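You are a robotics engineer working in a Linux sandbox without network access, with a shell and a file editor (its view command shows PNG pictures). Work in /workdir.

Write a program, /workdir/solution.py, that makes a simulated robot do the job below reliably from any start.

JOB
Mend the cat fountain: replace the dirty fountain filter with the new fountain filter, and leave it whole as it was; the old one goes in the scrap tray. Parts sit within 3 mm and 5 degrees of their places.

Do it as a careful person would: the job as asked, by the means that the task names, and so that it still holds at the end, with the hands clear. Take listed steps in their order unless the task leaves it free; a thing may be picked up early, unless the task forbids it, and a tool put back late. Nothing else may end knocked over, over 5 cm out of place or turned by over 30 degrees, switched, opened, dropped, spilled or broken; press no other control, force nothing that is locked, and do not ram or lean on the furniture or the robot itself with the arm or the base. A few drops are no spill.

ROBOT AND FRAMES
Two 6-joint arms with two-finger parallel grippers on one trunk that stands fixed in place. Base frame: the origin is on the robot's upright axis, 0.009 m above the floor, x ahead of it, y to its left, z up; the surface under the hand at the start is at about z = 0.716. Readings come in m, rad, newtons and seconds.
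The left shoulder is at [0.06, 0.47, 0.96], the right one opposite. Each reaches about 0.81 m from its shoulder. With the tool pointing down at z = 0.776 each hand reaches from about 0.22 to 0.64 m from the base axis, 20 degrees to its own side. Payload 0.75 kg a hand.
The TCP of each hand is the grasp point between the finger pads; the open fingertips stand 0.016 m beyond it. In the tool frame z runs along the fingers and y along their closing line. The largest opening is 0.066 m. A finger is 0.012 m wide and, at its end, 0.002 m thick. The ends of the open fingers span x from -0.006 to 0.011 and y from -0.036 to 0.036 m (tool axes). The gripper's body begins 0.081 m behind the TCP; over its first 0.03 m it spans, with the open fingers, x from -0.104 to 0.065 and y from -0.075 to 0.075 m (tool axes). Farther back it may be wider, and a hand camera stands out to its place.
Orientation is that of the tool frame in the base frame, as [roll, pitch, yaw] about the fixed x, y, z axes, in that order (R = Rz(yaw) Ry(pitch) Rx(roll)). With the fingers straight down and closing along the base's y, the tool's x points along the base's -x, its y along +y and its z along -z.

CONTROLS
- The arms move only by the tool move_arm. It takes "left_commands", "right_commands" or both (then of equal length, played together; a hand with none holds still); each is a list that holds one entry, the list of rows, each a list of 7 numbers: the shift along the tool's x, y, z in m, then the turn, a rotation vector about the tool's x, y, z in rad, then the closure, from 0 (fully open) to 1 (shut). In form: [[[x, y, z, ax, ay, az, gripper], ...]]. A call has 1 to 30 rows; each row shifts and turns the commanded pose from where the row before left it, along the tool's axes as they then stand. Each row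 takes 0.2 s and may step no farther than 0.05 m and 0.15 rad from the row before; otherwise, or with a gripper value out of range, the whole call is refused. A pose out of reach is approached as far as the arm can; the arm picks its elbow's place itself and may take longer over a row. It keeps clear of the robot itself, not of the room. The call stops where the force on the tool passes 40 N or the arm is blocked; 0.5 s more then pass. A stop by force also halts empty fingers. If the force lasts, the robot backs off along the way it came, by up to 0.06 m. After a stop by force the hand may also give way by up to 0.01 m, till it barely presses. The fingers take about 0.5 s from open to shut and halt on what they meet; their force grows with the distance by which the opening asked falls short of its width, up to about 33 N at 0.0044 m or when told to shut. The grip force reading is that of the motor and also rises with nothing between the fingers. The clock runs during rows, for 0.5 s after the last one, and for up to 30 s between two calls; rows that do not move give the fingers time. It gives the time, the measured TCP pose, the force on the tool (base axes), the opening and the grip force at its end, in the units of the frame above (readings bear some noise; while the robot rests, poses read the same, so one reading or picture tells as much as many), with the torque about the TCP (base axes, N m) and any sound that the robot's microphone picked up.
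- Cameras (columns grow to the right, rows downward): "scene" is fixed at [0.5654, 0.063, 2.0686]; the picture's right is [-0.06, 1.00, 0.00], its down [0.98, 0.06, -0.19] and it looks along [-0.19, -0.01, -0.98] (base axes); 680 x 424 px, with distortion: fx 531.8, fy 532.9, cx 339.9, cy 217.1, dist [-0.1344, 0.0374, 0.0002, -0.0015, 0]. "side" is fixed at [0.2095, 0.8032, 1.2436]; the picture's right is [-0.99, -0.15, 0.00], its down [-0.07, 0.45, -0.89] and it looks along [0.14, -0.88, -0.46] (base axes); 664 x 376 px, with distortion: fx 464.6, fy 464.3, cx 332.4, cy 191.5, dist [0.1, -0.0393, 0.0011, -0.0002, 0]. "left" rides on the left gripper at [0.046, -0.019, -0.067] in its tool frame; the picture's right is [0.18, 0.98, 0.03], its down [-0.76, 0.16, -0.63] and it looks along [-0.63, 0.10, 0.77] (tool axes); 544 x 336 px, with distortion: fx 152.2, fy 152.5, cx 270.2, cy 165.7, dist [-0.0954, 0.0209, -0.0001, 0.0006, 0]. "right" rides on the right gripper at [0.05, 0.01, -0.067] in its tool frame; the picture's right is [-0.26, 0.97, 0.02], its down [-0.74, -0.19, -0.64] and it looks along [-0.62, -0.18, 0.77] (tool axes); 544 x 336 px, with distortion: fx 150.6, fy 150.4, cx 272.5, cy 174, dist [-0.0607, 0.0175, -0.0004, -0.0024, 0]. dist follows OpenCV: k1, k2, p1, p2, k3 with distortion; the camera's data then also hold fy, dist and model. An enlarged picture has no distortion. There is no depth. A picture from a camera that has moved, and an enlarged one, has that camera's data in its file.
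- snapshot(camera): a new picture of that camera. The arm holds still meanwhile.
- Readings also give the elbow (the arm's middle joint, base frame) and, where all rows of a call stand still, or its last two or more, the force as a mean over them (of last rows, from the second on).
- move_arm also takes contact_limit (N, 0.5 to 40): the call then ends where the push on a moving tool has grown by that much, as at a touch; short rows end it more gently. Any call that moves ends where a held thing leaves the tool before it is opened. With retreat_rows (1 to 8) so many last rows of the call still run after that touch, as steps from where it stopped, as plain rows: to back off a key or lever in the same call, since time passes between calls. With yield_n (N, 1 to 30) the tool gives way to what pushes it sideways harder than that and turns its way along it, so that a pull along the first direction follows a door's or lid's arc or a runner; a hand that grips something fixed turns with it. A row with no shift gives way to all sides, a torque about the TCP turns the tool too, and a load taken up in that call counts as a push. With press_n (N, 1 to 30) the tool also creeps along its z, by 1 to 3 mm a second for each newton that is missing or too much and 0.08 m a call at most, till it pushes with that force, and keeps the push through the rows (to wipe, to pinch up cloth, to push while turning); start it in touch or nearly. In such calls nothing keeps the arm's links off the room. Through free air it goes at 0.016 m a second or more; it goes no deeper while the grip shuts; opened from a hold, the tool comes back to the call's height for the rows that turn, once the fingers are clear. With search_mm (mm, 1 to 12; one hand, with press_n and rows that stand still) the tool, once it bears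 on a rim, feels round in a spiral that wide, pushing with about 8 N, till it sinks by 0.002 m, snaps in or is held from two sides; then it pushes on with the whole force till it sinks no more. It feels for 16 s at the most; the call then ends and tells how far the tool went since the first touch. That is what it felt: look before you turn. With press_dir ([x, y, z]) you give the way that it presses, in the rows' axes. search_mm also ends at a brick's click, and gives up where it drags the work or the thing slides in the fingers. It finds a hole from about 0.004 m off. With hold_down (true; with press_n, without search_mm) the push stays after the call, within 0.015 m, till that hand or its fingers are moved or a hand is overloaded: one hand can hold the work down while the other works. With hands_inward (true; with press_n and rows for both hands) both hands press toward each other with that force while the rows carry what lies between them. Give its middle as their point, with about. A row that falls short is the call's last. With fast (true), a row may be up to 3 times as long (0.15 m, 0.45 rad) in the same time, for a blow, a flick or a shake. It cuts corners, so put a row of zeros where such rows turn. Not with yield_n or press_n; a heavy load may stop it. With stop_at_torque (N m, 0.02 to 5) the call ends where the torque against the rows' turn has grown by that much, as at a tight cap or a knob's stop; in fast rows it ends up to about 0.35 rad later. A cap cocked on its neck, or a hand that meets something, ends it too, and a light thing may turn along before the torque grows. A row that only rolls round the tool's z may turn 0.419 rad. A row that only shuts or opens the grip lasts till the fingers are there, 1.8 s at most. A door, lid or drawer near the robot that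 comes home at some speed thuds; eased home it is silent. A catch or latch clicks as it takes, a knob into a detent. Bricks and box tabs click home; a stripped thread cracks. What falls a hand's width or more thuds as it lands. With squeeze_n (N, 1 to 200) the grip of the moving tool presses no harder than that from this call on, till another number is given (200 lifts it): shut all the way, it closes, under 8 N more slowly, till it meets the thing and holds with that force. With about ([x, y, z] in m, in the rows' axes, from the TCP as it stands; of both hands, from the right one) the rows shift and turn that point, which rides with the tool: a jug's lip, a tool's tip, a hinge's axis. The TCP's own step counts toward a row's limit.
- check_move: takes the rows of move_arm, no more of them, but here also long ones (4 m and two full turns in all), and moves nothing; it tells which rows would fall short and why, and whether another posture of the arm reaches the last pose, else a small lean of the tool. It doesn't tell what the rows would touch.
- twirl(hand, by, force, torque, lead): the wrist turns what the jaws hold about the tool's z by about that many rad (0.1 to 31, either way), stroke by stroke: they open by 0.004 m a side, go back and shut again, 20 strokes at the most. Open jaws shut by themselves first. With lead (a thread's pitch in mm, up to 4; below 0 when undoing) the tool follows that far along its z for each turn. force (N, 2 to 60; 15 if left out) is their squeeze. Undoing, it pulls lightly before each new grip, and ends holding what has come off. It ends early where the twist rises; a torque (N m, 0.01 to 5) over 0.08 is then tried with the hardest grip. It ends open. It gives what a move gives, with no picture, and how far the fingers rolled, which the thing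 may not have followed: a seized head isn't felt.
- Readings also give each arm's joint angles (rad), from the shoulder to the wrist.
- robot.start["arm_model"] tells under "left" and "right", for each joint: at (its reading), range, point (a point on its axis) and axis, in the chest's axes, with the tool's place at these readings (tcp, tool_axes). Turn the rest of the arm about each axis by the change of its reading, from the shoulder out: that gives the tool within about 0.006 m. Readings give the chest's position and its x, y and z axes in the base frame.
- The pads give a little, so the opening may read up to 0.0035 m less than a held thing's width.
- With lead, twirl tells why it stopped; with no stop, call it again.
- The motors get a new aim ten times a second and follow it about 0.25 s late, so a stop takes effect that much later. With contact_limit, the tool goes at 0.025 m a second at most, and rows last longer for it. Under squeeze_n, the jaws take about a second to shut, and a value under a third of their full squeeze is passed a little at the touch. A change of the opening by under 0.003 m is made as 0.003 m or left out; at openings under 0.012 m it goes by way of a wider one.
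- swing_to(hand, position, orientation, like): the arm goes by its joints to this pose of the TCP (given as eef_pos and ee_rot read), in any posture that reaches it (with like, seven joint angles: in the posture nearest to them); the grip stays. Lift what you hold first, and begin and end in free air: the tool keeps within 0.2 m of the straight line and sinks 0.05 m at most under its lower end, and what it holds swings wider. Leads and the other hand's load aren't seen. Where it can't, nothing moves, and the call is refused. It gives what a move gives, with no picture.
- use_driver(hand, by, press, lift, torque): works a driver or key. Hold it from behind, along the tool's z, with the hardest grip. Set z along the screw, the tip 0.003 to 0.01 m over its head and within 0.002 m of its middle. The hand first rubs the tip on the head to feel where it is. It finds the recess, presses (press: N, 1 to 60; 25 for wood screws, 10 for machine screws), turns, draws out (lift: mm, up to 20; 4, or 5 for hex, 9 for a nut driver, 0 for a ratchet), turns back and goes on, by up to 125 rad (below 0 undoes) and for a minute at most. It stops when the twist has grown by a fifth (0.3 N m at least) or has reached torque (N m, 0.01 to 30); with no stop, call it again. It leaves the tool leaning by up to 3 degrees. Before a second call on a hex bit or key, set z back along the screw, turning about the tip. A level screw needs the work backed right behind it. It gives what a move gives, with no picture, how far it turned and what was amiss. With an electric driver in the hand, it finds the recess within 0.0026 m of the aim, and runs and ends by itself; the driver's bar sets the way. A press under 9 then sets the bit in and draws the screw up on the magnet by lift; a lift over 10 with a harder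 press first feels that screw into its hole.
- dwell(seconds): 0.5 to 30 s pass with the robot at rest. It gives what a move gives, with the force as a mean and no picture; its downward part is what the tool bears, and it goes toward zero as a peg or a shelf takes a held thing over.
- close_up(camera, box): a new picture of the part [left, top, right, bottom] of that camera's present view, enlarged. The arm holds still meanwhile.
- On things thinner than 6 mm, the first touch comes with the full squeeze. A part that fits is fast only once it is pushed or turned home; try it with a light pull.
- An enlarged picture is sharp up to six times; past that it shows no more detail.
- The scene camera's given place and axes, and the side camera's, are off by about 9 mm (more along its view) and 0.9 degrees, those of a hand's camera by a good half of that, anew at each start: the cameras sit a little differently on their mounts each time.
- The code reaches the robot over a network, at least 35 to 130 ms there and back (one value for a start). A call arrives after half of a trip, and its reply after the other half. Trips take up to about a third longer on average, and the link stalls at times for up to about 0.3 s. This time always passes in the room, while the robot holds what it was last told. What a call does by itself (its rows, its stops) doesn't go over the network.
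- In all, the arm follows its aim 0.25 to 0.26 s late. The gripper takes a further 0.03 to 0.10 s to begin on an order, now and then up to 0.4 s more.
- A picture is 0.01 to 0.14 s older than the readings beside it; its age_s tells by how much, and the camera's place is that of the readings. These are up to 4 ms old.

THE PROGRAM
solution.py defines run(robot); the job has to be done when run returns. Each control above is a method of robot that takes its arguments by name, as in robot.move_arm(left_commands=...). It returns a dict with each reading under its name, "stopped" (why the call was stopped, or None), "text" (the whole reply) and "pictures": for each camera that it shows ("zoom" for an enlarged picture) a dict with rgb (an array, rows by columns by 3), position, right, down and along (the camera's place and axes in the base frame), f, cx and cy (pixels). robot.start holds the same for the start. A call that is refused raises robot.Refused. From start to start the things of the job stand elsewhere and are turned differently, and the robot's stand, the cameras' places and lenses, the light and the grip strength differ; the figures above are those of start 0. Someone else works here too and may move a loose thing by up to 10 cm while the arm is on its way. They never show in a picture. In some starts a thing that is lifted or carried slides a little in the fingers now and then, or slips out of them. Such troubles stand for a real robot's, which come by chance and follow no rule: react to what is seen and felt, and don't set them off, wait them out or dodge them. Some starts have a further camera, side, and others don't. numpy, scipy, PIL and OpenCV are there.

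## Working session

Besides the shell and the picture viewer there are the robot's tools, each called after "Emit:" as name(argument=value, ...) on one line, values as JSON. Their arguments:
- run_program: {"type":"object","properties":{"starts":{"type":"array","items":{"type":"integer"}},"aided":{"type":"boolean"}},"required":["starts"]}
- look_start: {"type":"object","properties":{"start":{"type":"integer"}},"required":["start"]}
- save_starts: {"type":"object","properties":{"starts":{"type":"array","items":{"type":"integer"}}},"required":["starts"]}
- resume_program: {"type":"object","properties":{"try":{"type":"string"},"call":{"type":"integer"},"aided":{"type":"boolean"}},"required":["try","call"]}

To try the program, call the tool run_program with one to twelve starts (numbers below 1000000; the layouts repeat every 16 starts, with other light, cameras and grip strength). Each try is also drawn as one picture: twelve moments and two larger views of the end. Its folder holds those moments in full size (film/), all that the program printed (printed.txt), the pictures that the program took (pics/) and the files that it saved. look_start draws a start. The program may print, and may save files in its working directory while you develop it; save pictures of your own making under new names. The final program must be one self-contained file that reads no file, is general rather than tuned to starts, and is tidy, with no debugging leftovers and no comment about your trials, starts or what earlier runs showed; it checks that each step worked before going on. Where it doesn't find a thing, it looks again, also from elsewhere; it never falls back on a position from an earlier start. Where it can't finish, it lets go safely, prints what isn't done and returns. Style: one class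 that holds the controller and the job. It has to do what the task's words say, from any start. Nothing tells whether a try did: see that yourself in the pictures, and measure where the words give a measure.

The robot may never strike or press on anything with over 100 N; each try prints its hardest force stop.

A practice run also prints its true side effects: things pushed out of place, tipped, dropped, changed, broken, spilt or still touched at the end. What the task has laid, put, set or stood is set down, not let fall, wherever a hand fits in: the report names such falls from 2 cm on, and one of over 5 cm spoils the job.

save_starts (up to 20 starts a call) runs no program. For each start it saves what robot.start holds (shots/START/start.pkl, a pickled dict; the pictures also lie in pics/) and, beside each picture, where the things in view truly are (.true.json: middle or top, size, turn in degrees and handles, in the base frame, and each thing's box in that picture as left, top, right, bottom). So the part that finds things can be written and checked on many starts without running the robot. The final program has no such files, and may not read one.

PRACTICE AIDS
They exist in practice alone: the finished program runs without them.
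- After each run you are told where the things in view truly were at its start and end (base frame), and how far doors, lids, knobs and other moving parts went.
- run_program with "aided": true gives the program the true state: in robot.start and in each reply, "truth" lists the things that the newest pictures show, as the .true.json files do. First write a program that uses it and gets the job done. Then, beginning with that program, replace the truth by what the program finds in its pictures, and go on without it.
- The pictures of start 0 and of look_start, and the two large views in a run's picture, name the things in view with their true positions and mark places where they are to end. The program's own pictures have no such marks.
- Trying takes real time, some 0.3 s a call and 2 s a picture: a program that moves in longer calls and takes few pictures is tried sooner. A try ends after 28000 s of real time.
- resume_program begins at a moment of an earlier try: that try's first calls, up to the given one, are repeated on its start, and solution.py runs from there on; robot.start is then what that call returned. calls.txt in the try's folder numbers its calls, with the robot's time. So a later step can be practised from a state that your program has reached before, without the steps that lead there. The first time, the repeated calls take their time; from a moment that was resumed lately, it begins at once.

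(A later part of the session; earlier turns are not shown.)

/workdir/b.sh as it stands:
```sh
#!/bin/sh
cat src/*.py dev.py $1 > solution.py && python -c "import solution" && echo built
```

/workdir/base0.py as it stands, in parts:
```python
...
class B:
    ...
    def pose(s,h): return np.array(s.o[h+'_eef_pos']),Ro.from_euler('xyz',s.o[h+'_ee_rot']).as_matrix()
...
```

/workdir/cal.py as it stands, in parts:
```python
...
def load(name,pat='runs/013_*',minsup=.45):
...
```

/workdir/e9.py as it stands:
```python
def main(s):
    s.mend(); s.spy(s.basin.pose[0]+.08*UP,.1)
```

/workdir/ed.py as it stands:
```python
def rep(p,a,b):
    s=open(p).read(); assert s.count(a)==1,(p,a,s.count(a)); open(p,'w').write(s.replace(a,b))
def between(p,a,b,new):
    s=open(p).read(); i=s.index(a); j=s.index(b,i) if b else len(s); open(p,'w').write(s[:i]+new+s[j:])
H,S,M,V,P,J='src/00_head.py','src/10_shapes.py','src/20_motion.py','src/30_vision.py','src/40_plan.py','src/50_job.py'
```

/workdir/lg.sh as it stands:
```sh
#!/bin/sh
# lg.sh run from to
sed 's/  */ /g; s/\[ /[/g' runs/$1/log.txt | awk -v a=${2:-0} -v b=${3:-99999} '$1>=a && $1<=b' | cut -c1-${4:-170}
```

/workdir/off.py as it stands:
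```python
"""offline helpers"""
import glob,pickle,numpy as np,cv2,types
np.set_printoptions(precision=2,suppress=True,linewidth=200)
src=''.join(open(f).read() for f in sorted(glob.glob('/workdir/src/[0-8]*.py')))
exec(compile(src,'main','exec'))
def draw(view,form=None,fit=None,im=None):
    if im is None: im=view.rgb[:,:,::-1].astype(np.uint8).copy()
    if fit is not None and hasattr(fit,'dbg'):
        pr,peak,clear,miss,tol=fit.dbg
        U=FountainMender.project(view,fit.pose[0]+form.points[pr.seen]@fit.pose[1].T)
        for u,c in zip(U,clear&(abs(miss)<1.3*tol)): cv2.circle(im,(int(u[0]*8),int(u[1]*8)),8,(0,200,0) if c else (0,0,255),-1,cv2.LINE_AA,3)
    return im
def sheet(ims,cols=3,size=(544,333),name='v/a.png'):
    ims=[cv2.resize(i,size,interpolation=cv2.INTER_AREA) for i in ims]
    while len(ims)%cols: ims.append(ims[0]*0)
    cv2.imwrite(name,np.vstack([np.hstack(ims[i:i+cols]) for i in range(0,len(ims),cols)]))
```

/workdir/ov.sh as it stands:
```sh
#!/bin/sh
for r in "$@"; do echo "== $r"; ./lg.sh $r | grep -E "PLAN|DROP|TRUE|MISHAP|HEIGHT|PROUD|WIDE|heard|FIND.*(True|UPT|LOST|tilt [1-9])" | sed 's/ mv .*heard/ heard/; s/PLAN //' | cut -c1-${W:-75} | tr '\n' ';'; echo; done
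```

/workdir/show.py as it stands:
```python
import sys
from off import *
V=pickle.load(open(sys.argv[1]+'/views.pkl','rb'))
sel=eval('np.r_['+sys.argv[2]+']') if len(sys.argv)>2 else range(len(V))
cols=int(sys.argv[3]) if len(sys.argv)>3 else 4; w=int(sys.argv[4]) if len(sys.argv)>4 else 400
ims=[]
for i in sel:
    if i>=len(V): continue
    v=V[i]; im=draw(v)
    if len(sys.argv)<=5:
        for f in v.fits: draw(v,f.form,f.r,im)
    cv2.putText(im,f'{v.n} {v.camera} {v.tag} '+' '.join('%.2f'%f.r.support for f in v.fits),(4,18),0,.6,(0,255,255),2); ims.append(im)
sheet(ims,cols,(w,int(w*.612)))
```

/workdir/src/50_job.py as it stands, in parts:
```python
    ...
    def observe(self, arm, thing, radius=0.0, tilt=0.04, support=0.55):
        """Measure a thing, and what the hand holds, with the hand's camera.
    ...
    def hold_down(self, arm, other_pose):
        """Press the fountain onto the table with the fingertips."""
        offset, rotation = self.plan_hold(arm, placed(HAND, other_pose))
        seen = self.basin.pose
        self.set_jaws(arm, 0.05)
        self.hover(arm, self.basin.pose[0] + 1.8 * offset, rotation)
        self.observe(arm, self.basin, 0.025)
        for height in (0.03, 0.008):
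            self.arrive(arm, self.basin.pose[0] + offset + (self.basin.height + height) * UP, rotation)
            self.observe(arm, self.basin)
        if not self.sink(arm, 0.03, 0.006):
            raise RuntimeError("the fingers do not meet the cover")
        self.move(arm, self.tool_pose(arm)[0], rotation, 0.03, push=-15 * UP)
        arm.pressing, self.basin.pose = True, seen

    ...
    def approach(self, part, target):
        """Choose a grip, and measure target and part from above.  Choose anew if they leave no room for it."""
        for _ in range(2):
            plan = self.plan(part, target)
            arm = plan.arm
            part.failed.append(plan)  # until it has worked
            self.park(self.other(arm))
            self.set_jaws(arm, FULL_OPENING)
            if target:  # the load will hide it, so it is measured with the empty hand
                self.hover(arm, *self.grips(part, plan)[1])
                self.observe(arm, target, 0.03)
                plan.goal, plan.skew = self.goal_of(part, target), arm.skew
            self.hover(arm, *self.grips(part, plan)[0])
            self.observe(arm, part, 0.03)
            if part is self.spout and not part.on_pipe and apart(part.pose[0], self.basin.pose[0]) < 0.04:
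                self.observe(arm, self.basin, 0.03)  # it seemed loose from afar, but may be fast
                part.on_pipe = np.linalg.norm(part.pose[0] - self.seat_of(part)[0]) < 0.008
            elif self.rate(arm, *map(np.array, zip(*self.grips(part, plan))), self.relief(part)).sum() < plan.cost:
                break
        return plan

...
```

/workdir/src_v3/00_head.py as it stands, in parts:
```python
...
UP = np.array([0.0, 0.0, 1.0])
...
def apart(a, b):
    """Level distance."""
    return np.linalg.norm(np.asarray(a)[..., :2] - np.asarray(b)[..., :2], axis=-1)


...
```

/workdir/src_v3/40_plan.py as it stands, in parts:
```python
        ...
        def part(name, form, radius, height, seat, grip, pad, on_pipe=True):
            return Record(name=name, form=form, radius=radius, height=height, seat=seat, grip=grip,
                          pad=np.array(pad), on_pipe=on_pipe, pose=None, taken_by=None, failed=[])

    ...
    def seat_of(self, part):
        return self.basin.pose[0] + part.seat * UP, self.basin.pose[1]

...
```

```bash
cd /workdir && for s in 116 12; do echo == $s;  ./lg.sh 034_start$s 0 9999 150 | grep -B14 "MISHAP the fountain" | grep -v -E "fix" | sed 's/stops so.*//' ; done; ./lg.sh 034_start129 0 9999 150 | grep -A14 "MISHAP the cover is not" | grep FIND
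```

```text
== 116
487.0 travel r err [-1.1 2.9 0.7] q [1. 0.6 1.2 -0.3 1.1 -2.2] 
487.0 see 131 SPOUT 0.98/1.00 SPOUT 0.23/1.00 SPOUT 0.98/1.00 d [9. -8.5 -31. ] skew [-1.7 -1.9]
487.0 see 132 COVERED 0.76/0.88 COVERED 0.76/0.88 COVERED 0.77/0.89 d [-1.1 -4.3 -8. ] skew [-0. -2.5]
487.0 PLAN flower spout left cost 5.9 [32. -93. -101.5] [330. 130. 741.5]
494.1 travel r err [-0.5 1.1 -0.4] q [-0.2 -0.5 2. 0. 1.7 -1.4] 
495.1 jaws l w 66.1 0.0 moved [0. 0. 0.] F [0.5 0.3 5. ] 
504.4 travel l err [-1.4 -2.4 -1. ] q [0.8 0.7 1.1 0.5 1. 2.1] 
504.4 see 133 WHOLE 0.91/0.90 WHOLE 0.88/0.90 WHOLE 0.89/0.90 d [-5.4 4.3 -6.8] skew [-3.5 2.2]
505.9 jaws r w 49.6 0.1 moved [-0.2 0.2 0.1] F [6.8 -2.7 0.8] 
514.5 travel r err [3.9 -0. 1.9] q [0.5 0.4 1.7 1. 0.9 1.5] 
514.5 see 134 WHOLE 0.27/0.92 WHOLE 0.19/0.93 WHOLE 0.50/0.91 d [0. 0. 0.] skew [-0. -2.5]
514.5 MISHAP the fountain is not seen as it should be
== 12
412.4 see 102 COVERED 0.83/0.83 COVERED 0.83/0.83 COVERED 0.83/0.84 d [1. 0.8 -0.7] skew [-0.4 -2.5]
412.4 PLAN flower spout left cost 5.1 [32. -139. -152.7] [270. 195. 728.7]
413.9 jaws l w 65.8 0.0 moved [0.3 -0.3 0.4] F [-9.2 12.9 0.8] 
417.1 travel l err [1.1 -0. -1.1] q [0.8 0.7 1.2 0.6 1.3 1.4] 
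417.1 see 103 WHOLE 0.95/0.89 WHOLE 0.94/0.88 WHOLE 0.95/0.89 d [-1.3 1. 0.8] skew [-0.3 -1.4]
418.7 jaws r w 49.9 0.1 moved [0.1 -0.1 0. ] F [0.2 -1.1 7.3] 
428.1 travel r err [0. -1.3 -0.8] q [0.9 0.2 2.3 2.5 0.5 0.4] 
428.1 see 104 WHOLE 0.63/0.80 WHOLE 0.55/0.79 WHOLE 0.62/0.79 d [-0.5 -0.6 -3.3] skew [-2.2 -1.3]
430.3 mv r by [16.7 41.5 -54.3] err [0.2 1.3 -1. ] 0.3 F [-5. -9.4 7. ] w 49.9 
431.8 see 105 WHOLE 0.72/0.69 WHOLE 0.72/0.69 d [-0.4 -0.5 -2. ] skew [-4.4 -0.8]
433.2 mv r by [2.2 -3.3 -17. ] err [-1. -0.5 -0.2] 0.4 F [1.6 2.9 5.5] w 49.9 
434.5 see 106 WHOLE 0.52/0.75 WHOLE 0.50/0.75 d [0. 0. 0.] skew [-4.4 -0.8]
434.5 MISHAP the fountain is not seen as it should be
477.6 FIND cover views 116 117 0.92 [422.3 72.5 733.8] tilt 0 False 
477.6 FIND fountain views 118 119 0.73 [436. -150.3 733.8] tilt 0 False 
477.6 FIND scrap tray views 120 121 0.99 [353.6 -325.2 733.8] tilt 0 False 
477.6 FIND flower spout views 122 123 1.00 [262.4 -91.5 733.8] tilt 0 False 
477.6 FIND dirty filter views 124 125 0.98 [357. -321.1 733.8] tilt 0 False 
```

```bash
cd /workdir && python show.py runs/034_start12 104:107 3 620 && cp v/a.png v/b.png && python show.py runs/034_start116 132:135 3 620 && python -c "
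import cv2,numpy as np
cv2.imwrite('v/c.png',np.vstack([cv2.imread('v/b.png'),cv2.imread('v/a.png')]))"
```

```text
(no output)
```

View /workdir/v/c.png

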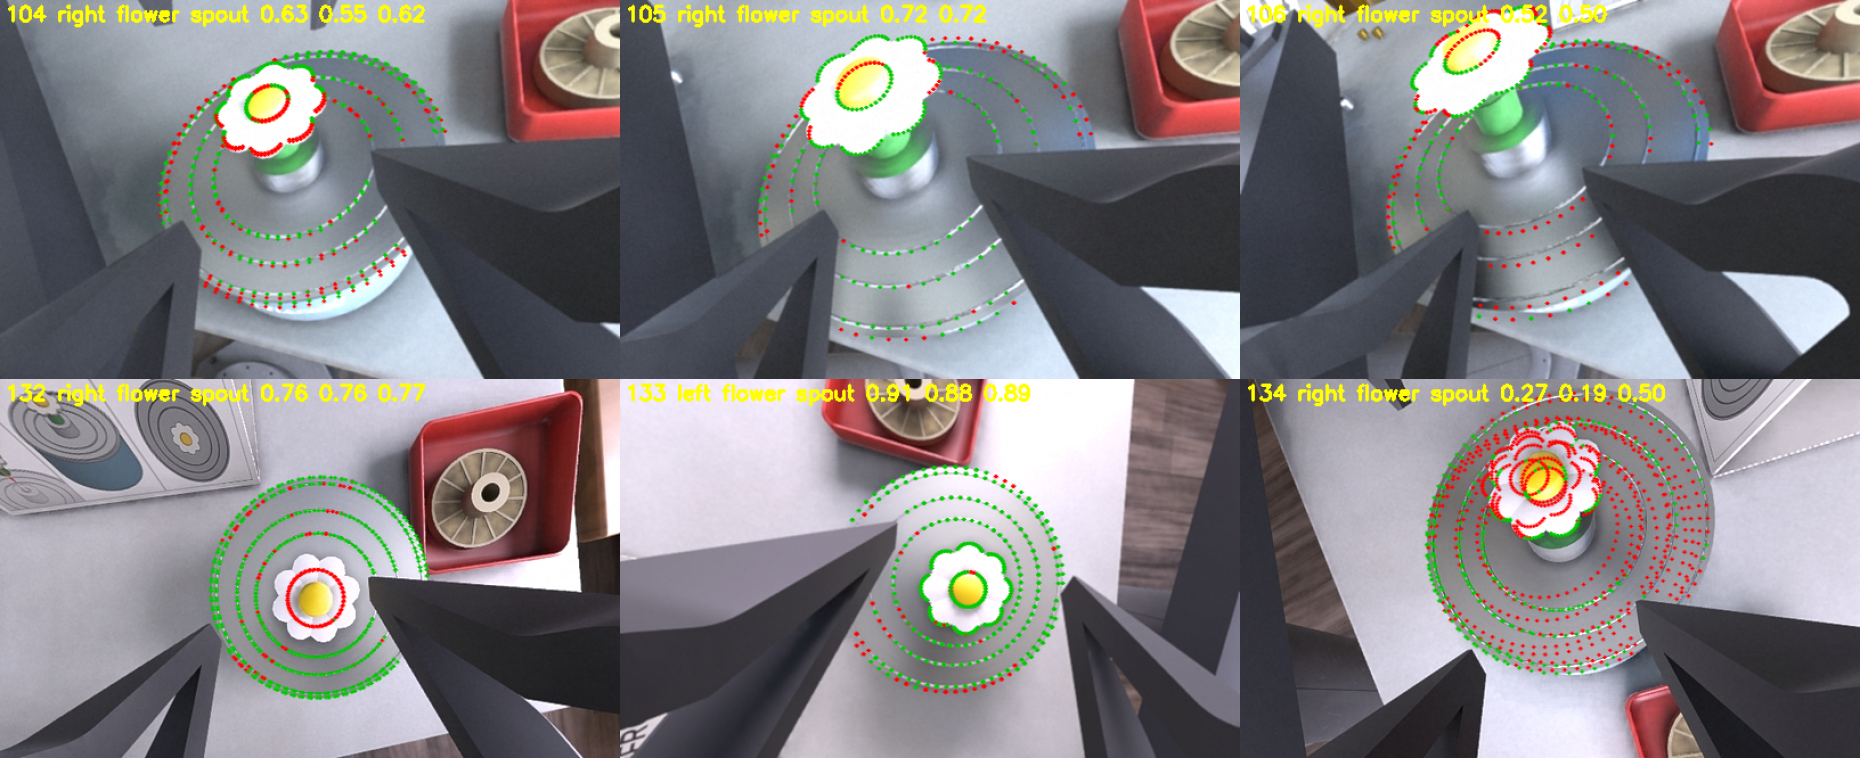

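```bash
cd /workdir && for r in runs/034_* runs/033_* runs/030_* runs/029_*; do echo $r $(sed 's/  */ /g; s/\[ /[/g' $r/log.txt | grep -A9 -E "jaws . w (49|50)\." | grep " see " | sed 's/ d \[.*//' | awk '{print $NF}' | tr '\n' ' '); done; python - <<'E'
import json,glob
f=glob.glob('shots/0/pics/*scene*.true.json')[0]; d=json.load(open(f)); print([t for t in (d if isinstance(d,list) else d.get('things',d)) if 'spout' in str(t)])
E
```

```text
runs/034_start116 0.68/0.87 0.70/0.76 0.69/0.73 0.50/0.91 0.74/0.91 0.81/0.80 0.75/0.74
runs/034_start12 0.61/0.84 0.67/0.69 0.57/0.67 0.62/0.79 0.72/0.69 0.50/0.75 0.62/0.87 0.79/0.75 0.74/0.56
runs/034_start129 0.65/0.85 0.69/0.72 0.69/0.56 0.68/0.84 0.68/0.72 0.68/0.60
runs/034_start6 0.76/0.87 0.80/0.76 0.70/0.71 0.75/0.88 0.81/0.77 0.73/0.64
runs/033_start10 0.72/0.86 0.72/0.73 0.63/0.73 0.76/0.86 0.69/0.73 0.62/0.73
runs/033_start116 0.69/0.87 0.69/0.76 0.68/0.73 0.66/0.89 0.69/0.77 0.71/0.73
runs/033_start129 0.68/0.84 0.69/0.72 0.64/0.56 0.71/0.84 0.71/0.72 0.69/0.65
runs/033_start7 0.73/0.90 0.75/0.82 0.73/0.77 0.74/0.87 0.75/0.79 0.71/0.75
runs/030_start108 0.66/0.83 0.71/0.72 0.68/0.74
runs/030_start109 0.63/0.88 0.75/0.75 0.61/0.73
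runs/030_start110 0.70/0.86 0.71/0.72 0.72/0.73
runs/030_start111 0.75/0.90 0.82/0.82 0.73/0.74
runs/030_start112 0.64/0.88 0.74/0.76 0.70/0.74
runs/030_start113 0.68/0.87 0.72/0.75 0.70/0.73
runs/030_start114 0.65/0.89 0.71/0.81 0.79/0.76
runs/030_start115 0.71/0.83 0.69/0.71 0.69/0.67
runs/029_start100 0.87/0.89 0.76/0.83 0.78/0.77
runs/029_start101 0.67/0.84 0.73/0.73 0.65/0.53
runs/029_start102 0.71/0.90 0.77/0.80 0.73/0.63
runs/029_start103 0.69/0.90 0.71/0.80 0.75/0.74
runs/029_start104 0.70/0.88 0.69/0.76 0.71/0.74
runs/029_start105 0.77/0.90 0.68/0.82 0.68/0.77
runs/029_start106 0.64/0.82 0.61/0.70 0.69/0.59
runs/029_start107 0.65/0.86 0.67/0.73 0.68/0.73
[{'name': 'flower spout', 'centre': [0.408, 0.036, 0.828], 'size': [0.055, 0.055, 0.032], 'yaw': -103.0, 'tilt': 0, 'foot_top_z': [0.812, 0.844], 'box': [323, 244, 347, 268]}]
```

```bash
cd /workdir && python - <<'E'
from ed import *
rep(J,'''np.linalg.norm(part.pose[0] - self.seat_of(part)[0]) < 0.008''','''apart(part.pose[0], self.basin.pose[0]) < 0.012''')
rep(J,'''        self.observe(arm, self.basin, 0.025)
''','''        self.observe(arm, self.basin, 0.025, support=0.42)
''')
rep(J,'''height) * UP, rotation)
            self.observe(arm, self.basin)
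''','''height) * UP, rotation)
            self.observe(arm, self.basin, support=0.42)
''')
E
./b.sh e9.py; cat st.py; df -h . | tail -1
```

```text
built
import sys,glob,re,numpy as np
for r in sorted(sum([glob.glob(f'runs/{a}_*') for a in sys.argv[1:]],[])):
    try: L=[re.sub(r'\s+',' ',l).replace('[ ','[') for l in open(r+'/log.txt')]
    except Exception: print(r,'no log'); continue
    sup={}; taps=[]; proud=[]; cost=[]; eye=[]; tips=[]; F=0; find=[]; land=[]; load=1
    for l in L:
        w=l.split()
        if w[1]=='see':
            m=re.findall(r'([A-Z]+) (\d\.\d\d)/',l)
            if m: n=m[-1][0]; sup[n]=min(sup.get(n,1),max(float(b) for a,b in m if a==n))
        if w[1]=='load': load=min(load,float(w[3][:4]))
        if w[1]=='PLAN': cost.append(float(re.search(r'cost (\S+)',l)[1])); taps.append(0)
        if w[1]=='HEIGHT': taps[-1]+=1
        if w[1]=='PROUD': proud.append(w[2])
        if w[1]=='EYE': eye.append(sorted(eval(l[l.rindex('['):]))[1])
        if w[1]=='tip': tips.append(float(w[3]))
        if w[1]=='FIND': find.append(float(re.search(r'views \d+ \d+ (\S+)',l)[1]))
        if w[1]=='LANDED': land.append(round(float(l[l.index('[')+1:l.index(']')].split()[2])))
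    print(r[5:],' '.join('%s%.0f'%(k[:2]+k[-1].lower(),v*100) for k,v in sup.items() if v<.75),'ld%.0f'%(load*100),'find%.0f'%(min(find)*100),'eye',min(eye),'cost',max(cost),'taps',[t for t in taps if t],'proud',*proud,'tips %d/%d'%(sum(t<.55 for t in tips),len(tips)),'land',land)
/dev/vda        252G  8.3G   73G  11% /
```

Emit:
run_program(starts=[200,201,202,203,204,205,206,207], aided=true)

```text
start 200: the program ran to its end; ended at 472 s after 400 calls; force stops 0; side effects: none; picture: runs/035_start200/film.png
truly, at the start (base frame, m): cat fountain basin middle [0.409, -0.025, 0.77], turned -52.0 degrees; new fountain filter middle [0.314, 0.212, 0.73], turned -32.0 degrees; fountain cover middle [0.409, -0.025, 0.798], turned -52.0 degrees; flower spout middle [0.409, -0.025, 0.828], turned -52.0 degrees; scrap top [0.491, -0.197, 0.72], turned -70.0 degrees; scrap tray middle [0.491, -0.197, 0.731], turned -70.0 degrees
truly, at the end (base frame, m): cat fountain basin middle [0.408, -0.024, 0.77], turned -52.0 degrees; new fountain filter middle [0.408, -0.025, 0.77], turned 20.0 degrees; fountain cover middle [0.408, -0.024, 0.798], turned -56.0 degrees; flower spout middle [0.408, -0.024, 0.828], turned -53.0 degrees; dirty fountain filter middle [0.488, -0.193, 0.734], turned -71.0 degrees; scrap top [0.491, -0.197, 0.72], turned -70.0 degrees; three-vaned rotor middle [0.495, 0.597, 0.732], turned -140.0 degrees; nose cone middle [0.491, 0.439, 0.726], turned -50.0 degrees
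Mishap: the new filter is not seen as it should be.
The fountain is mended.

start 201: the program ran to its end; ended at 533 s after 441 calls; force stops 0; side effects: none; picture: runs/035_start201/film.png
truly, at the start (base frame, m): cat fountain basin middle [0.354, 0.005, 0.783], turned -104.0 degrees; new fountain filter middle [0.397, 0.274, 0.743], turned 140.0 degrees; fountain cover middle [0.354, 0.005, 0.811], turned -104.0 degrees; flower spout middle [0.354, 0.005, 0.841], turned -104.0 degrees; scrap top [0.455, -0.212, 0.733], turned -110.0 degrees; scrap tray middle [0.455, -0.212, 0.744], turned -110.0 degrees; leaflet middle [0.659, 0.056, 0.825], turned -70.0 degrees; nose cone middle [0.574, 0.431, 0.739], turned -46.0 degrees
truly, at the end (base frame, m): cat fountain basin middle [0.352, 0.009, 0.783], turned -104.0 degrees; new fountain filter middle [0.351, 0.009, 0.783], turned 114.0 degrees; fountain cover middle [0.352, 0.008, 0.811], turned -124.0 degrees; flower spout middle [0.352, 0.009, 0.841], turned -106.0 degrees; dirty fountain filter middle [0.455, -0.21, 0.747], turned -128.0 degrees; scrap top [0.456, -0.212, 0.733], turned -110.0 degrees
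The fountain is mended.

start 202: the program ran to its end; ended at 397 s after 330 calls; force stops 0; side effects: none; picture: runs/035_start202/film.png
truly, at the start (base frame, m): cat fountain basin middle [0.366, -0.008, 0.772], turned -96.0 degrees; new fountain filter middle [0.474, 0.215, 0.732], turned 104.0 degrees; fountain cover middle [0.366, -0.008, 0.801], turned -96.0 degrees; flower spout middle [0.366, -0.008, 0.83], turned -96.0 degrees; scrap top [0.508, -0.2, 0.723], turned -85.0 degrees; scrap tray middle [0.508, -0.2, 0.734], turned -85.0 degrees
truly, at the end (base frame, m): cat fountain basin middle [0.365, -0.005, 0.772], turned -95.0 degrees; new fountain filter middle [0.365, -0.006, 0.772], turned 81.0 degrees; fountain cover middle [0.365, -0.006, 0.801], turned -92.0 degrees; flower spout middle [0.365, -0.005, 0.83], turned -96.0 degrees; dirty fountain filter middle [0.505, -0.205, 0.736], turned -120.0 degrees; scrap top [0.508, -0.2, 0.723], turned -85.0 degrees; nose cone middle [0.52, 0.47, 0.728], turned -61.0 degrees; three-vaned rotor middle [0.516, 0.657, 0.735], turned -48.0 degrees
The fountain is mended.

start 203: the program ran to its end; ended at 432 s after 355 calls; force stops 0; side effects: none; picture: runs/035_start203/film.png
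truly, at the start (base frame, m): cat fountain basin middle [0.424, -0.032, 0.774], turned -84.0 degrees; new fountain filter middle [0.379, 0.166, 0.734], turned -17.0 degrees; fountain cover middle [0.424, -0.032, 0.802], turned -84.0 degrees; flower spout middle [0.424, -0.032, 0.832], turned -84.0 degrees; scrap top [0.513, -0.237, 0.724], turned -97.0 degrees; nose cone middle [0.511, 0.415, 0.73], turned -90.0 degrees; scrap tray middle [0.513, -0.237, 0.735], turned -97.0 degrees; leaflet middle [0.723, 0.089, 0.816], turned -55.0 degrees
truly, at the end (base frame, m): cat fountain basin middle [0.425, -0.032, 0.774], turned -84.0 degrees; new fountain filter middle [0.423, -0.032, 0.774], turned -1.0 degrees; fountain cover middle [0.424, -0.033, 0.802], turned -83.0 degrees; flower spout middle [0.425, -0.032, 0.832], turned -83.0 degrees; dirty fountain filter middle [0.515, -0.241, 0.738], turned -109.0 degrees; scrap top [0.513, -0.237, 0.724], turned -97.0 degrees; three-vaned rotor middle [0.505, 0.643, 0.736], turned -138.0 degrees; nose cone middle [0.511, 0.415, 0.73], turned -90.0 degrees
Mishap: the new filter is not seen as it should be.
The fountain is mended.

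start 204: the program ran to its end; ended at 421 s after 350 calls; force stops 0; side effects: none; picture: runs/035_start204/film.png
truly, at the start (base frame, m): cat fountain basin middle [0.327, 0.027, 0.783], turned -32.0 degrees; new fountain filter middle [0.471, 0.17, 0.743], turned -75.0 degrees; fountain cover middle [0.327, 0.027, 0.812], turned -32.0 degrees; flower spout middle [0.327, 0.027, 0.841], turned -32.0 degrees; scrap top [0.574, 0.0, 0.734], turned -37.0 degrees; leaflet middle [0.654, 0.248, 0.826], turned -35.0 degrees
truly, at the end (base frame, m): cat fountain basin middle [0.327, 0.027, 0.783], turned -32.0 degrees; new fountain filter middle [0.327, 0.028, 0.783], turned -86.0 degrees; fountain cover middle [0.326, 0.027, 0.812], turned -30.0 degrees; flower spout middle [0.327, 0.027, 0.841], turned -32.0 degrees; dirty fountain filter middle [0.571, -0.001, 0.747], turned -82.0 degrees; scrap top [0.574, 0.0, 0.734], turned -37.0 degrees; brass thumb nut middle [0.26, 0.75, 0.738], turned 9.0 degrees
Mishap: the new filter is not seen as it should be.
The fountain is mended.

start 205: the program ran to its end; ended at 404 s after 352 calls; force stops 0; side effects: none; picture: runs/035_start205/film.png
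truly, at the start (base frame, m): cat fountain basin middle [0.359, -0.004, 0.771], turned -86.0 degrees; new fountain filter middle [0.522, 0.189, 0.731], turned 91.0 degrees; fountain cover middle [0.359, -0.004, 0.799], turned -86.0 degrees; flower spout middle [0.359, -0.004, 0.829], turned -86.0 degrees; scrap top [0.424, -0.228, 0.721], turned -112.0 degrees; scrap tray middle [0.424, -0.228, 0.732], turned -112.0 degrees; leaflet middle [0.624, -0.154, 0.813], turned -108.0 degrees; nose cone middle [0.549, 0.416, 0.727], turned -82.0 degrees
truly, at the end (base frame, m): cat fountain basin middle [0.351, -0.013, 0.771], turned -86.0 degrees; new fountain filter middle [0.352, -0.014, 0.771], turned 60.0 degrees; fountain cover middle [0.352, -0.014, 0.799], turned -88.0 degrees; flower spout middle [0.351, -0.013, 0.829], turned -86.0 degrees; dirty fountain filter middle [0.428, -0.219, 0.735], turned -149.0 degrees; scrap top [0.424, -0.228, 0.721], turned -112.0 degrees
Mishap: the dirty filter slipped out of the fingers.
The fountain is mended.

start 206: the program ran to its end; ended at 418 s after 353 calls; force stops 0; side effects: none; picture: runs/035_start206/film.png
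truly, at the start (base frame, m): cat fountain basin middle [0.468, -0.108, 0.785], turned -78.0 degrees; new fountain filter middle [0.364, 0.129, 0.745], turned 24.0 degrees; fountain cover middle [0.468, -0.108, 0.813], turned -78.0 degrees; flower spout middle [0.468, -0.108, 0.843], turned -78.0 degrees; scrap top [0.387, -0.267, 0.735], turned -95.0 degrees; scrap tray middle [0.387, -0.267, 0.746], turned -95.0 degrees; leaflet middle [0.709, -0.115, 0.827], turned -110.0 degrees
truly, at the end (base frame, m): cat fountain basin middle [0.469, -0.107, 0.785], turned -78.0 degrees; new fountain filter middle [0.47, -0.106, 0.785], turned -27.0 degrees; fountain cover middle [0.469, -0.106, 0.813], turned -81.0 degrees; flower spout middle [0.469, -0.107, 0.843], turned -78.0 degrees; dirty fountain filter middle [0.378, -0.275, 0.749], turned -49.0 degrees; scrap top [0.387, -0.267, 0.735], turned -95.0 degrees; scrap tray middle [0.387, -0.267, 0.746], turned -95.0 degrees
Mishap: the flower spout is not seen as it should be.
The fountain is mended.

start 207: the program ran to its end; ended at 433 s after 373 calls; force stops 0; side effects: none; picture: runs/035_start207/film.png
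truly, at the start (base frame, m): cat fountain basin middle [0.404, 0.126, 0.783], turned -91.0 degrees; new fountain filter middle [0.389, 0.338, 0.743], turned 47.0 degrees; fountain cover middle [0.404, 0.126, 0.811], turned -91.0 degrees; flower spout middle [0.404, 0.126, 0.841], turned -91.0 degrees; scrap top [0.504, -0.116, 0.733], turned -64.0 degrees; scrap tray middle [0.504, -0.116, 0.744], turned -64.0 degrees; nose cone middle [0.537, 0.555, 0.739], turned -74.0 degrees; leaflet middle [0.71, 0.151, 0.825], turned -76.0 degrees; three-vaned rotor middle [0.49, 0.72, 0.745], turned -25.0 degrees
truly, at the end (base frame, m): cat fountain basin middle [0.404, 0.126, 0.783], turned -91.0 degrees; new fountain filter middle [0.405, 0.126, 0.783], turned 28.0 degrees; fountain cover middle [0.404, 0.125, 0.811], turned -88.0 degrees; flower spout middle [0.404, 0.126, 0.841], turned -91.0 degrees; dirty fountain filter middle [0.498, -0.113, 0.747], turned -144.0 degrees; scrap top [0.504, -0.116, 0.733], turned -64.0 degrees; nose cone middle [0.537, 0.555, 0.739], turned -74.0 degrees; three-vaned rotor middle [0.49, 0.72, 0.745], turned -25.0 degrees
The fountain is mended.
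```

```bash
cd /workdir && ls runs | tail -10 && python st.py 035; for s in 200 203 204 206; do echo == $s; ./lg.sh 035_start$s 0 9999 140 | grep -B2 -A14 MISHAP | grep -E "see|MISHAP|FIND (new|flower)"; ./lg.sh 035_start$s 0 9999 140 | grep -E "FIND new|PLAN flower" | head -3; done
```

```text
034_start129
034_start6
035_start200
035_start201
035_start202
035_start203
035_start204
035_start205
035_start206
035_start207
035_start200 WHe59 FIr7 EMy74 ld57 find67 eye 0.83 cost 6.2 taps [1, 1, 1] proud 13.3 2.7 tips 0/16 land [-2, -3, -8]
035_start201 WHe57 ld75 find80 eye 0.81 cost 5.8 taps [2, 1, 2] proud 12.4 7.7 8.8 3.2 tips 2/14 land [-2, -7, -6]
035_start202 WHe64 ld49 find85 eye 0.81 cost 5.6 taps [1, 1, 1] proud 3.5 tips 0/10 land [3, 0, -3]
035_start203 WHe71 FIr5 ld67 find72 eye 0.81 cost 6.2 taps [1, 1, 1] proud 3.3 tips 0/7 land [1, 1, 0]
035_start204 WHe62 FIr13 EMy67 ld67 find70 eye 0.81 cost 10.0 taps [1, 1, 1] proud 3.5 tips 0/7 land [-2, -4, -7]
035_start205 WHe73 ld67 find65 eye 0.78 cost 5.6 taps [1, 1, 1] proud 9.4 4.1 tips 0/6 land [4, 3, 4]
035_start206 WHe69 SPt2 FId73 ld74 find84 eye 0.81 cost 10.1 taps [1, 1, 2] proud 2.3 tips 0/7 land [0, 0, -3]
035_start207 WHe51 ld65 find79 eye 0.83 cost 9.0 taps [1, 1, 4] proud 3.2 tips 0/8 land [0, -3, -8]
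== 200
233.1 see 47 FILTER 0.07/0.95 FILTER 0.06/1.00 FILTER 0.06/0.95 d [0. 0. 0.] skew [0.1 -1.6]
233.1 MISHAP the new filter is not seen as it should be
245.5 FIND flower spout views 54 55 1.00 [298.8 -169.6 723.3] tilt 0 False 
245.5 FIND new filter views 58 59 0.77 [236.7 203. 723.3] tilt 0 False 
27.4 FIND new filter views 12 13 0.81 [300.2 207.8 728.9] tilt 0 False 
27.4 PLAN flower spout right cost 4.8 [24. 113. 112.5] [290. -170. 728.9]
39.5 PLAN flower spout right cost 5.0 [24. 101.7 110.2] [310. -170. 723.3]
== 203
228.9 see 48 FILTER 0.05/0.95 FILTER 0.05/0.95 d [0. 0. 0.] skew [1.4 -1.8]
228.9 MISHAP the new filter is not seen as it should be
240.8 FIND flower spout views 55 56 1.00 [342.3 -187. 719.4] tilt 0 False 
240.8 FIND new filter views 59 60 0.94 [388.2 98.4 719.4] tilt 0 False 
27.2 FIND new filter views 12 13 0.93 [372.2 167.9 736.4] tilt 0 False 
27.2 PLAN flower spout right cost 5.4 [24. 100.8 105.5] [340. -185. 736.4]
40.0 PLAN flower spout right cost 5.4 [24. 100.3 105.5] [340. -185. 719.4]
== 204
218.0 see 46 FILTER 0.12/1.00 FILTER 0.13/0.99 d [0. 0. 0.] skew [1.9 0. ]
218.0 MISHAP the new filter is not seen as it should be
227.5 FIND flower spout views 53 54 0.99 [285.1 216.7 734.2] tilt 0 False 
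227.5 FIND new filter views 57 58 0.94 [528.9 124.7 734.2] tilt 0 False 
26.8 FIND new filter views 12 13 0.93 [477.8 164.8 738.6] tilt 0 False 
26.8 PLAN flower spout left cost 5.0 [32. -128.4 -117.4] [290. 220. 738.6]
37.6 PLAN flower spout left cost 5.0 [32. -129. -117.4] [290. 220. 734.2]
== 206
318.2 see 75 SPOUT 0.02/0.94 SPOUT 0.00/1.00 SPOUT 0.01/1.00 d [0. 0. 0.] skew [-0.2 -1.9]
318.2 MISHAP the flower spout is not seen as it should be
332.8 FIND flower spout views 80 81 0.98 [616.4 -308.5 731.9] tilt 0 False 
28.4 FIND new filter views 12 13 0.85 [358.3 119.1 735.9] tilt 0 False 
28.4 PLAN flower spout right cost 5.3 [24. 111.5 128.9] [265. -130. 735.9]
40.9 PLAN flower spout right cost 5.6 [24. 91.8 67.9] [555. -310. 731.9]
```

```bash
cd /workdir && ./ov.sh 035_start201 035_start205; cat src/*.py | awk 'length>120{print FILENAME": "NR": "$0}'; grep -n "DEV" src/*.py | cut -c1-90
```

```text
== 035_start201
28.6 flower spout left cost 5.7 [24. -107.9 -110.3] [305. 175. 726.5];41.8 flower spout left cost 5.5 [24. -117.8 -109.9] [300. 185. 735.9];73.9 heard: pop;110.2 cover left cost 5.8 [24. 2.3 59.1] [390. 465. 735.9];155.9 dirty filter right cost 5.2 [24. 98.4 72.9] [457.6 -212.9 739.9];189.1 load 40 0.75/0.71 WIDE grip-pad [-0.2 -0.1 -1.2] turn [-0.1 -0. -0. ];210.1 new filter left cost 4.2 [24. -90.9 -117.6] [356.2 2.5 769.1];272.4 HEIGHT [-0.3 -0.3 32.6];307.4 HEIGHT [-0.1 0.4 -0.1];311.7 cover left cost 4.0 [24. 58.5 1.3] [353.2 7.1 802.9];377.9 HEIGHT [-0.1 -0.1 6.8];381.9 PROUD 12.4;402.1 PROUD 7.7;418.1 PROUD 8.8;433.4 PROUD 3.2;433.4 flower spout left cost 4.3 [24. -110. -117.7] [353.3 10. 827.6];487.3 HEIGHT [0.9 -2. 10.7];511.9 HEIGHT [-0.5 0.5 0.8];516.2 heard: snap;
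== 035_start205
26.8 flower spout left cost 5.3 [32. -116.4 -109.1] [320. 170. 723.7];39.0 flower spout left cost 5.3 [32. -118.1 -111.2] [305. 165. 713.2];69.5 heard: pop;102.5 cover left cost 5.6 [24. -118.2 -94.7] [375. 325. 713.2];134.4 dirty filter right cost 4.7 [24. 107.7 84.2] [418.1 -227.1 717.2];165.9 MISHAP the dirty filter slipped out of the fingers;178.1 FIND dirty filter views 47 48 0.87 [346.2 -14.2 750.1] tilt 0 True ;178.1 dirty filter right cost 4.8 [24. 37.8 -15.8] [418.1 -227. 717.2];205.2 load 59 0.67/0.72 WIDE grip-pad [-0.7 -0. -1.1] turn [0. -0.2 0. ];221.1 new filter left cost 5.0 [24. -71.5 -99. ] [349.7 -11.7 760.4];285.6 HEIGHT [-0.3 -1.5 0.6];289.4 cover left cost 5.0 [24. -94.2 -118. ] [349.9 -16.6 782.2];329.9 HEIGHT [-1. -0.5 7.7];333.8 PROUD 9.4;347.7 PROUD 4.1;347.7 flower spout left cost 4.8 [32. -110.1 -120.9] [349.2 -14.1 810.7];384.1 HEIGHT [-0.7 -0.2 1. ];387.1 heard: snap;
-: 592:                     change += np.linalg.solve(information, slopes.T @ (weights * misses) - (total + change) / spread ** 2)
-: 641:         first = max((self.fit(view, form, guess, spread, 0.008) for guess in guesses or [pose]), key=lambda fit: fit.support)
-: 659:         red, green, blue = np.log((colour + 5) / (np.median(self.sample(image, self.project(view, white)), axis=0) + 5)).T
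-: 705:         screens = [(Record(discs=[(0, thing.radius, z) for z in np.linspace(0.004, thing.height, 6)]), self.pose_of(thing))
-: 736:         self.bare, self.clutter = bare, other * np.minimum(0.02 + 2.5 * CELL * ndimage.distance_transform_edt(other), 0.2)
-: 764:         for chosen, margin, weight in ((points, 0.005, 1000), (points[:, body], 0.015, 400), (points[:, body], 0.035, 30)):
-: 771:         leans, azimuths = (grid.ravel() for grid in np.meshgrid(LEANS, bearing(origin - arm.shoulder) + SIDES, indexing="ij"))
-: 818:                     there.cost += 2 * np.abs(wrap(there.azimuths - part.taken_by.azimuth)) + 2 * (arm is not part.taken_by.arm)
-: 840:         leans, azimuths = (grid.ravel() for grid in np.meshgrid(np.radians([35, 40, 45, 50, 55, 60]), bearing(centre - arm.shoulder) + SIDES))
-: 879:                 poses = [(origin, turn_onto(axis, other) @ rotation) for other in ([UP, axis, mirrored] if tumbled else [UP])]
src/30_vision.py:117:        self.say('EYE', arm.name, shift * 1e3, [round(float(fit.suppo
src/30_vision.py:200:                result.dbg = (profiles, peak, clear, misses, toleranc
src/40_plan.py:187:        self.dbg = (cost.min(), gaps[cost.argmin()], np.degrees([leans[
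src/50_job.py:163:        view.tip = tip, likelihood  # DEV
src/50_job.py:300:        self.say('LANDED', (self.load_pose(arm)[0] - place) * 1e3)  # DE
src/50_job.py:360:            self.say('IN', self.off_seat(arm) * 1e3, aside * 1e3)  # DEV
src/50_job.py:364:            self.say('HEIGHT', self.off_seat(arm) * 1e3)  # DEV
src/50_job.py:391:            self.say('PROUD %.1f' % (proud * 1e3))  # DEV
src/50_job.py:508:            self.say('MISHAP', mishap)  # DEV
```

```bash
cd /workdir && ./lg.sh 035_start205 39 200 135 | grep -v -E "fix|travel" | cut -c1-130
```

```text
39.0 see 17 WHOLE 0.90/0.90 WHOLE 0.90/0.90 WHOLE 0.90/0.90 d [-16. -6.4 -10.5] skew [-2.7 0.3]
39.0 PLAN flower spout left cost 5.3 [32. -118.1 -111.2] [305. 165. 713.2]
40.6 jaws l w 66.0 0.1 moved [0. 0. 0.] F [-13.3 14. 0.9] 
42.4 see 18 WHOLE 0.94/0.88 WHOLE 0.94/0.87 WHOLE 0.94/0.87 d [-0.9 -0.5 0.1] skew [-2.6 0.6]
43.9 jaws r w 50.0 0.1 moved [-0.5 0.2 -0.6] F [3.7 -0.6 6.5] 
52.4 see 19 WHOLE 0.73/0.90 WHOLE 0.71/0.90 WHOLE 0.72/0.90 d [14.9 -4.3 7.3] skew [-2.1 -2.5]
54.5 mv r by [21. 41.7 -36.4] err [0.6 0.5 -0.4] 0.4 F [-9.1 -7.2 5.5] w 50.0 
55.9 see 20 WHOLE 0.74/0.79 WHOLE 0.74/0.79 d [-1.9 1.6 -0.9] skew [-2.4 -3.1]
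57.2 mv r by [-0. -2.5 -16.7] err [-0.6 0.6 0.4] 0.3 F [-1. 0. 4.1] w 50.0 
58.6 see 21 WHOLE 0.75/0.74 WHOLE 0.75/0.74 d [-0.2 0.5 -1.1] skew [-2.7 -3.2]
62.1 mv r by [0. 0. 0.] err [4.6 -1.3 -0.4] 1.6 F [0.1 -0.4 27.2] w 50.0 [-0. -0. -15.] 
63.2 mv l by [-0.8 -0.8 -22.3] err [-0.4 0.1 -0.1] 0.3 F [-10.9 13. 1.8] w 66.0 
63.2 see 22 WHOLE 0.90/0.87 WHOLE 0.90/0.87 WHOLE 0.90/0.87 d [0.5 -0.1 -0.1] skew [-2.6 0.6]
64.9 mv l by [0.9 -0.2 -30.1] err [-2.6 0. -1.2] 0.4 F [2.2 -2.1 4.7] w 66.0 
64.9 see 23 WHOLE 0.92/0.80 WHOLE 0.92/0.80 d [-0.9 -0.2 0.2] skew [-2.5 0.4]
66.8 jaws l w 52.6 33.2 moved [0.6 0.1 -1. ] F [5.9 -5.2 7.9] 
68.1 mv l by [0. 0. 0.] err [0. 0.1 -0.2] 0.1 F [-7.5 7.7 -15.2] w 52.6 [0. 0. 4.] 
69.5 mv l by [0. -0.1 0.2] err [0.3 -1. 2.7] 0.5 F [3. -0.2 -12.1] w 52.6 [0. 0. 7.] heard: pop
70.8 mv l by [-0.3 1. 27.3] err [0.6 -0.3 -2.2] 0.3 F [1.7 -0.5 -9.2] w 52.6 
72.2 mv r by [0. 0. 0.] err [0.5 -0.3 0.4] 0.2 F [-3.6 -2.4 11.1] w 50.0 [-0. -0. -3.] 
74.3 mv r by [-3.2 -37.3 62.4] err [0.6 0.2 0.6] 0.2 F [9.6 8.8 -7.1] w 50.0 
75.3 mv r by [0. 0. 14.5] err [-0.7 -0.4 -1.1] 0.3 F [-1.7 -0.6 -8.3] w 50.0 
85.0 mv l by [0. 0. 8.9] err [0.1 -0.4 -0.6] 0.2 F [0.1 -0.3 -8.9] w 52.6 
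85.0 load 24 1.00/0.81 grip-pad [0.5 -0.7 -2.2] turn [-0.3 -0.7 -0.2]
87.4 mv l by [-49.8 170.1 0.8] err [-0.4 -1.7 0.8] 0.3 F [11.7 -8.7 -4.8] w 52.6 
87.4 load 25 1.00/0.81 grip-pad [0.5 -0.7 -2.2] turn [-0. 0.1 -0. ]
89.5 mv l by [0.4 1.7 -83.8] err [0.8 0.1 -0. ] 0.2 F [2. -1.5 5.6] w 52.6 
89.5 load 26 1.00/0.81 grip-pad [0.5 -0.7 -2.1] turn [0. 0. 0.]
90.5 mv l by [-0.8 3.7 -7.3] err [-0.3 -0.4 -0.6] 0.4 F [2.6 -1.6 5. ] w 52.6 
98.7 LANDED [2. -3.7 4. ]
99.6 mv l by [0. 0. -1.] err [0.5 -0.6 0.9] 0.2 F [-9. 6.8 12.4] w 52.6 [0. 0. 0.] 
100.8 jaws l w 65.6 0.0 moved [-0.5 0.8 -2.1] F [-4.9 5. 5.5] 
102.5 mv l by [0. 0. 40.] err [0.8 -0.3 -1.6] 0.1 F [9.3 -7.5 -10.8] w 65.6 
102.5 see 27 SPOUT 1.00/1.00 SPOUT 1.00/1.00 SPOUT 1.00/1.00 d [2.2 0.6 -0.1] skew [-1.6 -0.9]
102.5 PLAN cover left cost 5.6 [24. -118.2 -94.7] [375. 325. 713.2]
103.7 jaws l w 65.6 0.3 moved [-0.6 0.5 0.5] F [10.2 -7.7 -10.7] 
105.5 mv l by [0. 0. 110.5] err [0.3 -0.3 1.7] 0.4 F [-1.5 -0.1 -9.4] w 65.6 
108.8 see 28 COVERED 0.90/0.86 COVERED 0.90/0.86 COVERED 0.89/0.85 d [2.2 0.9 0.8] skew [-2.6 0.9]
110.6 mv l by [3.5 0.9 -47.8] err [-1.3 1.5 -2.2] 0.2 F [2.6 -2.2 5.2] w 65.6 
110.6 see 29 COVERED 0.93/0.82 COVERED 0.93/0.83 COVERED 0.93/0.82 d [-0.7 -0.3 0. ] skew [-2.5 0.9]
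112.2 mv l by [0.6 -1.7 -27.8] err [-0.6 1.6 -0.9] 0.7 F [1.5 -1.4 5.1] w 65.6 
112.2 see 30 COVERED 0.95/0.80 COVERED 0.94/0.80 d [-0.6 -0. 0.3] skew [-2.4 0.9]
113.6 jaws l w 39.8 32.2 moved [0.4 -0.7 -0.3] F [3.2 -2.5 5.3] 
115.6 mv l by [0. 0. 62.7] err [0.4 0.9 -3.2] 0.6 F [2.8 -3.5 -9.5] w 39.8 
115.6 load 31 0.94/0.73 grip-pad [2. -0.4 -1.1] turn [-0.1 0.3 -0. ]
119.3 mv l by [16. 329.9 3. ] err [1.2 -0.4 0.6] 0.2 F [13. -3.9 -7.9] w 39.8 
119.3 load 32 0.95/0.73 grip-pad [2. -0.4 -1.1] turn [-0. -0. -0.]
121.4 mv l by [-1.3 0.4 -83.6] err [-2.1 1.9 -0.5] 0.5 F [2.8 -1. 5.2] w 39.8 
121.4 load 33 0.94/0.73 grip-pad [2.1 -0.4 -1.1] turn [-0. 0. -0.]
122.5 mv l by [6.4 0.1 -4.2] err [0.3 -0.3 -0.9] 0.1 F [-9.9 2.1 4.2] w 39.8 
130.6 LANDED [-3. -1.2 3.4]
131.5 mv l by [0. 0. -1.] err [0.2 -0.4 1.2] 0.1 F [-10.4 2.4 6.3] w 38.4 [0. 0. 0.] 
132.7 jaws l w 66.0 0.0 moved [1.7 -0.2 0.3] F [-7.5 2.3 7.6] 
134.4 mv l by [0. 0. 40.] err [4.3 -0.8 2.8] 1.0 F [3.5 -0.8 -10.3] w 66.0 
134.4 see 34 COVER 0.95/0.85 COVER 0.95/0.86 COVER 0.96/0.86 d [-0.5 -0.6 -0.5] skew [-1.3 -1.1]
134.4 PLAN dirty filter right cost 4.7 [24. 107.7 84.2] [418.1 -227.1 717.2]
136.5 mv l by [0. 0. 103.8] err [-1.4 -0.2 0.5] 0.3 F [0.7 0.3 -10.1] w 66.0 
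145.9 jaws r w 66.0 0.0 moved [-0.1 -1.1 0.2] F [0.8 -2.1 -5.9] 
154.6 see 35 TRAY 0.94/0.90 TRAY 0.99/0.87 TRAY 1.00/0.87 d [7.3 -2.6 4.8] skew [-2.3 -1. ]
158.1 see 36 FILLED 0.87/0.89 FILLED 0.90/0.88 FILLED 0.90/0.88 d [4.1 4.4 7.4] skew [-1. -1.6]
160.4 mv r by [4. 6.5 -66.1] err [-0.1 0.9 -1.3] 0.0 F [-10.3 -9.9 3.4] w 66.0 
160.4 see 37 FILLED 0.86/0.80 FILLED 0.87/0.81 FILLED 0.86/0.81 d [0.1 0.2 -0.7] skew [-1. -1.7]
162.0 mv r by [0.2 -0.8 -29.4] err [-0.4 0.4 -0.2] 0.2 F [2.4 3.4 4. ] w 66.0 
162.0 see 38 FILLED 0.84/0.76 FILLED 0.83/0.76 d [0.1 -0.5 -0.1] skew [-1. -1.7]
163.5 jaws r w 29.2 32.5 moved [0.3 -0.5 -0.9] F [-9.3 -9.3 4.4] 
165.9 MISHAP the dirty filter slipped out of the fingers
166.8 jaws l w 66.0 0.1 moved [0. 0. 0.] F [-8.8 -3.3 -6.8] 
168.2 jaws r w 66.0 0.2 moved [3.5 6.7 31.4] F [5.6 5.6 -5. ] 
169.2 mv r by [0. 0. 16.] err [1. -0.2 -0.8] 0.4 F [-0.5 -1.1 -8. ] w 66.0 
178.1 FIND cover views 39 40 0.96 [375.1 327.9 713.2] tilt 0 False 
178.1 FIND fountain views 41 42 0.65 [347.4 -12.9 713.2] tilt 0 False 
178.1 FIND scrap tray views 43 44 0.92 [418.1 -227. 713.2] tilt 0 False 
178.1 FIND flower spout views 45 46 1.00 [314.1 166.3 713.2] tilt 0 False 
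178.1 FIND dirty filter views 47 48 0.87 [346.2 -14.2 750.1] tilt 0 True 
178.1 FIND new filter views 49 50 0.89 [519.5 188.6 713.2] tilt 0 False 
178.1 PLAN dirty filter right cost 4.8 [24. 37.8 -15.8] [418.1 -227. 717.2]
185.3 jaws r w 66.0 0.0 moved [0. 0. 0.] F [10.9 0. 5.2] 
190.6 see 54 TRAY 0.73/1.00 TRAY 1.00/0.88 TRAY 1.00/0.88 d [5.5 0.8 2.6] skew [-3.2 -0.7]
194.3 see 55 FILLED 0.89/0.89 FILLED 0.89/0.89 FILLED 0.89/0.89 d [0.6 0.7 7.3] skew [-2.9 -1.2]
196.6 mv r by [1.3 -1.4 -69.3] err [-0.9 -0. -1.4] 0.4 F [0.9 3.6 5.4] w 66.0 
196.6 see 56 FILLED 0.88/0.81 FILLED 0.87/0.81 FILLED 0.87/0.81 d [1.3 0.2 -0.2] skew [-2.7 -1.1]
198.2 mv r by [2.2 0.2 -28.8] err [0.6 -0.6 -0.6] 0.1 F [-6.9 -10.9 3.9] w 66.0 
198.2 see 57 FILLED 0.85/0.76 FILLED 0.84/0.76 d [0.4 0.2 0.1] skew [-2.9 -1.3]
199.6 jaws r w 30.8 32.8 moved [0.6 1. 0.2] F [-7.3 -11. 4.8] 
```

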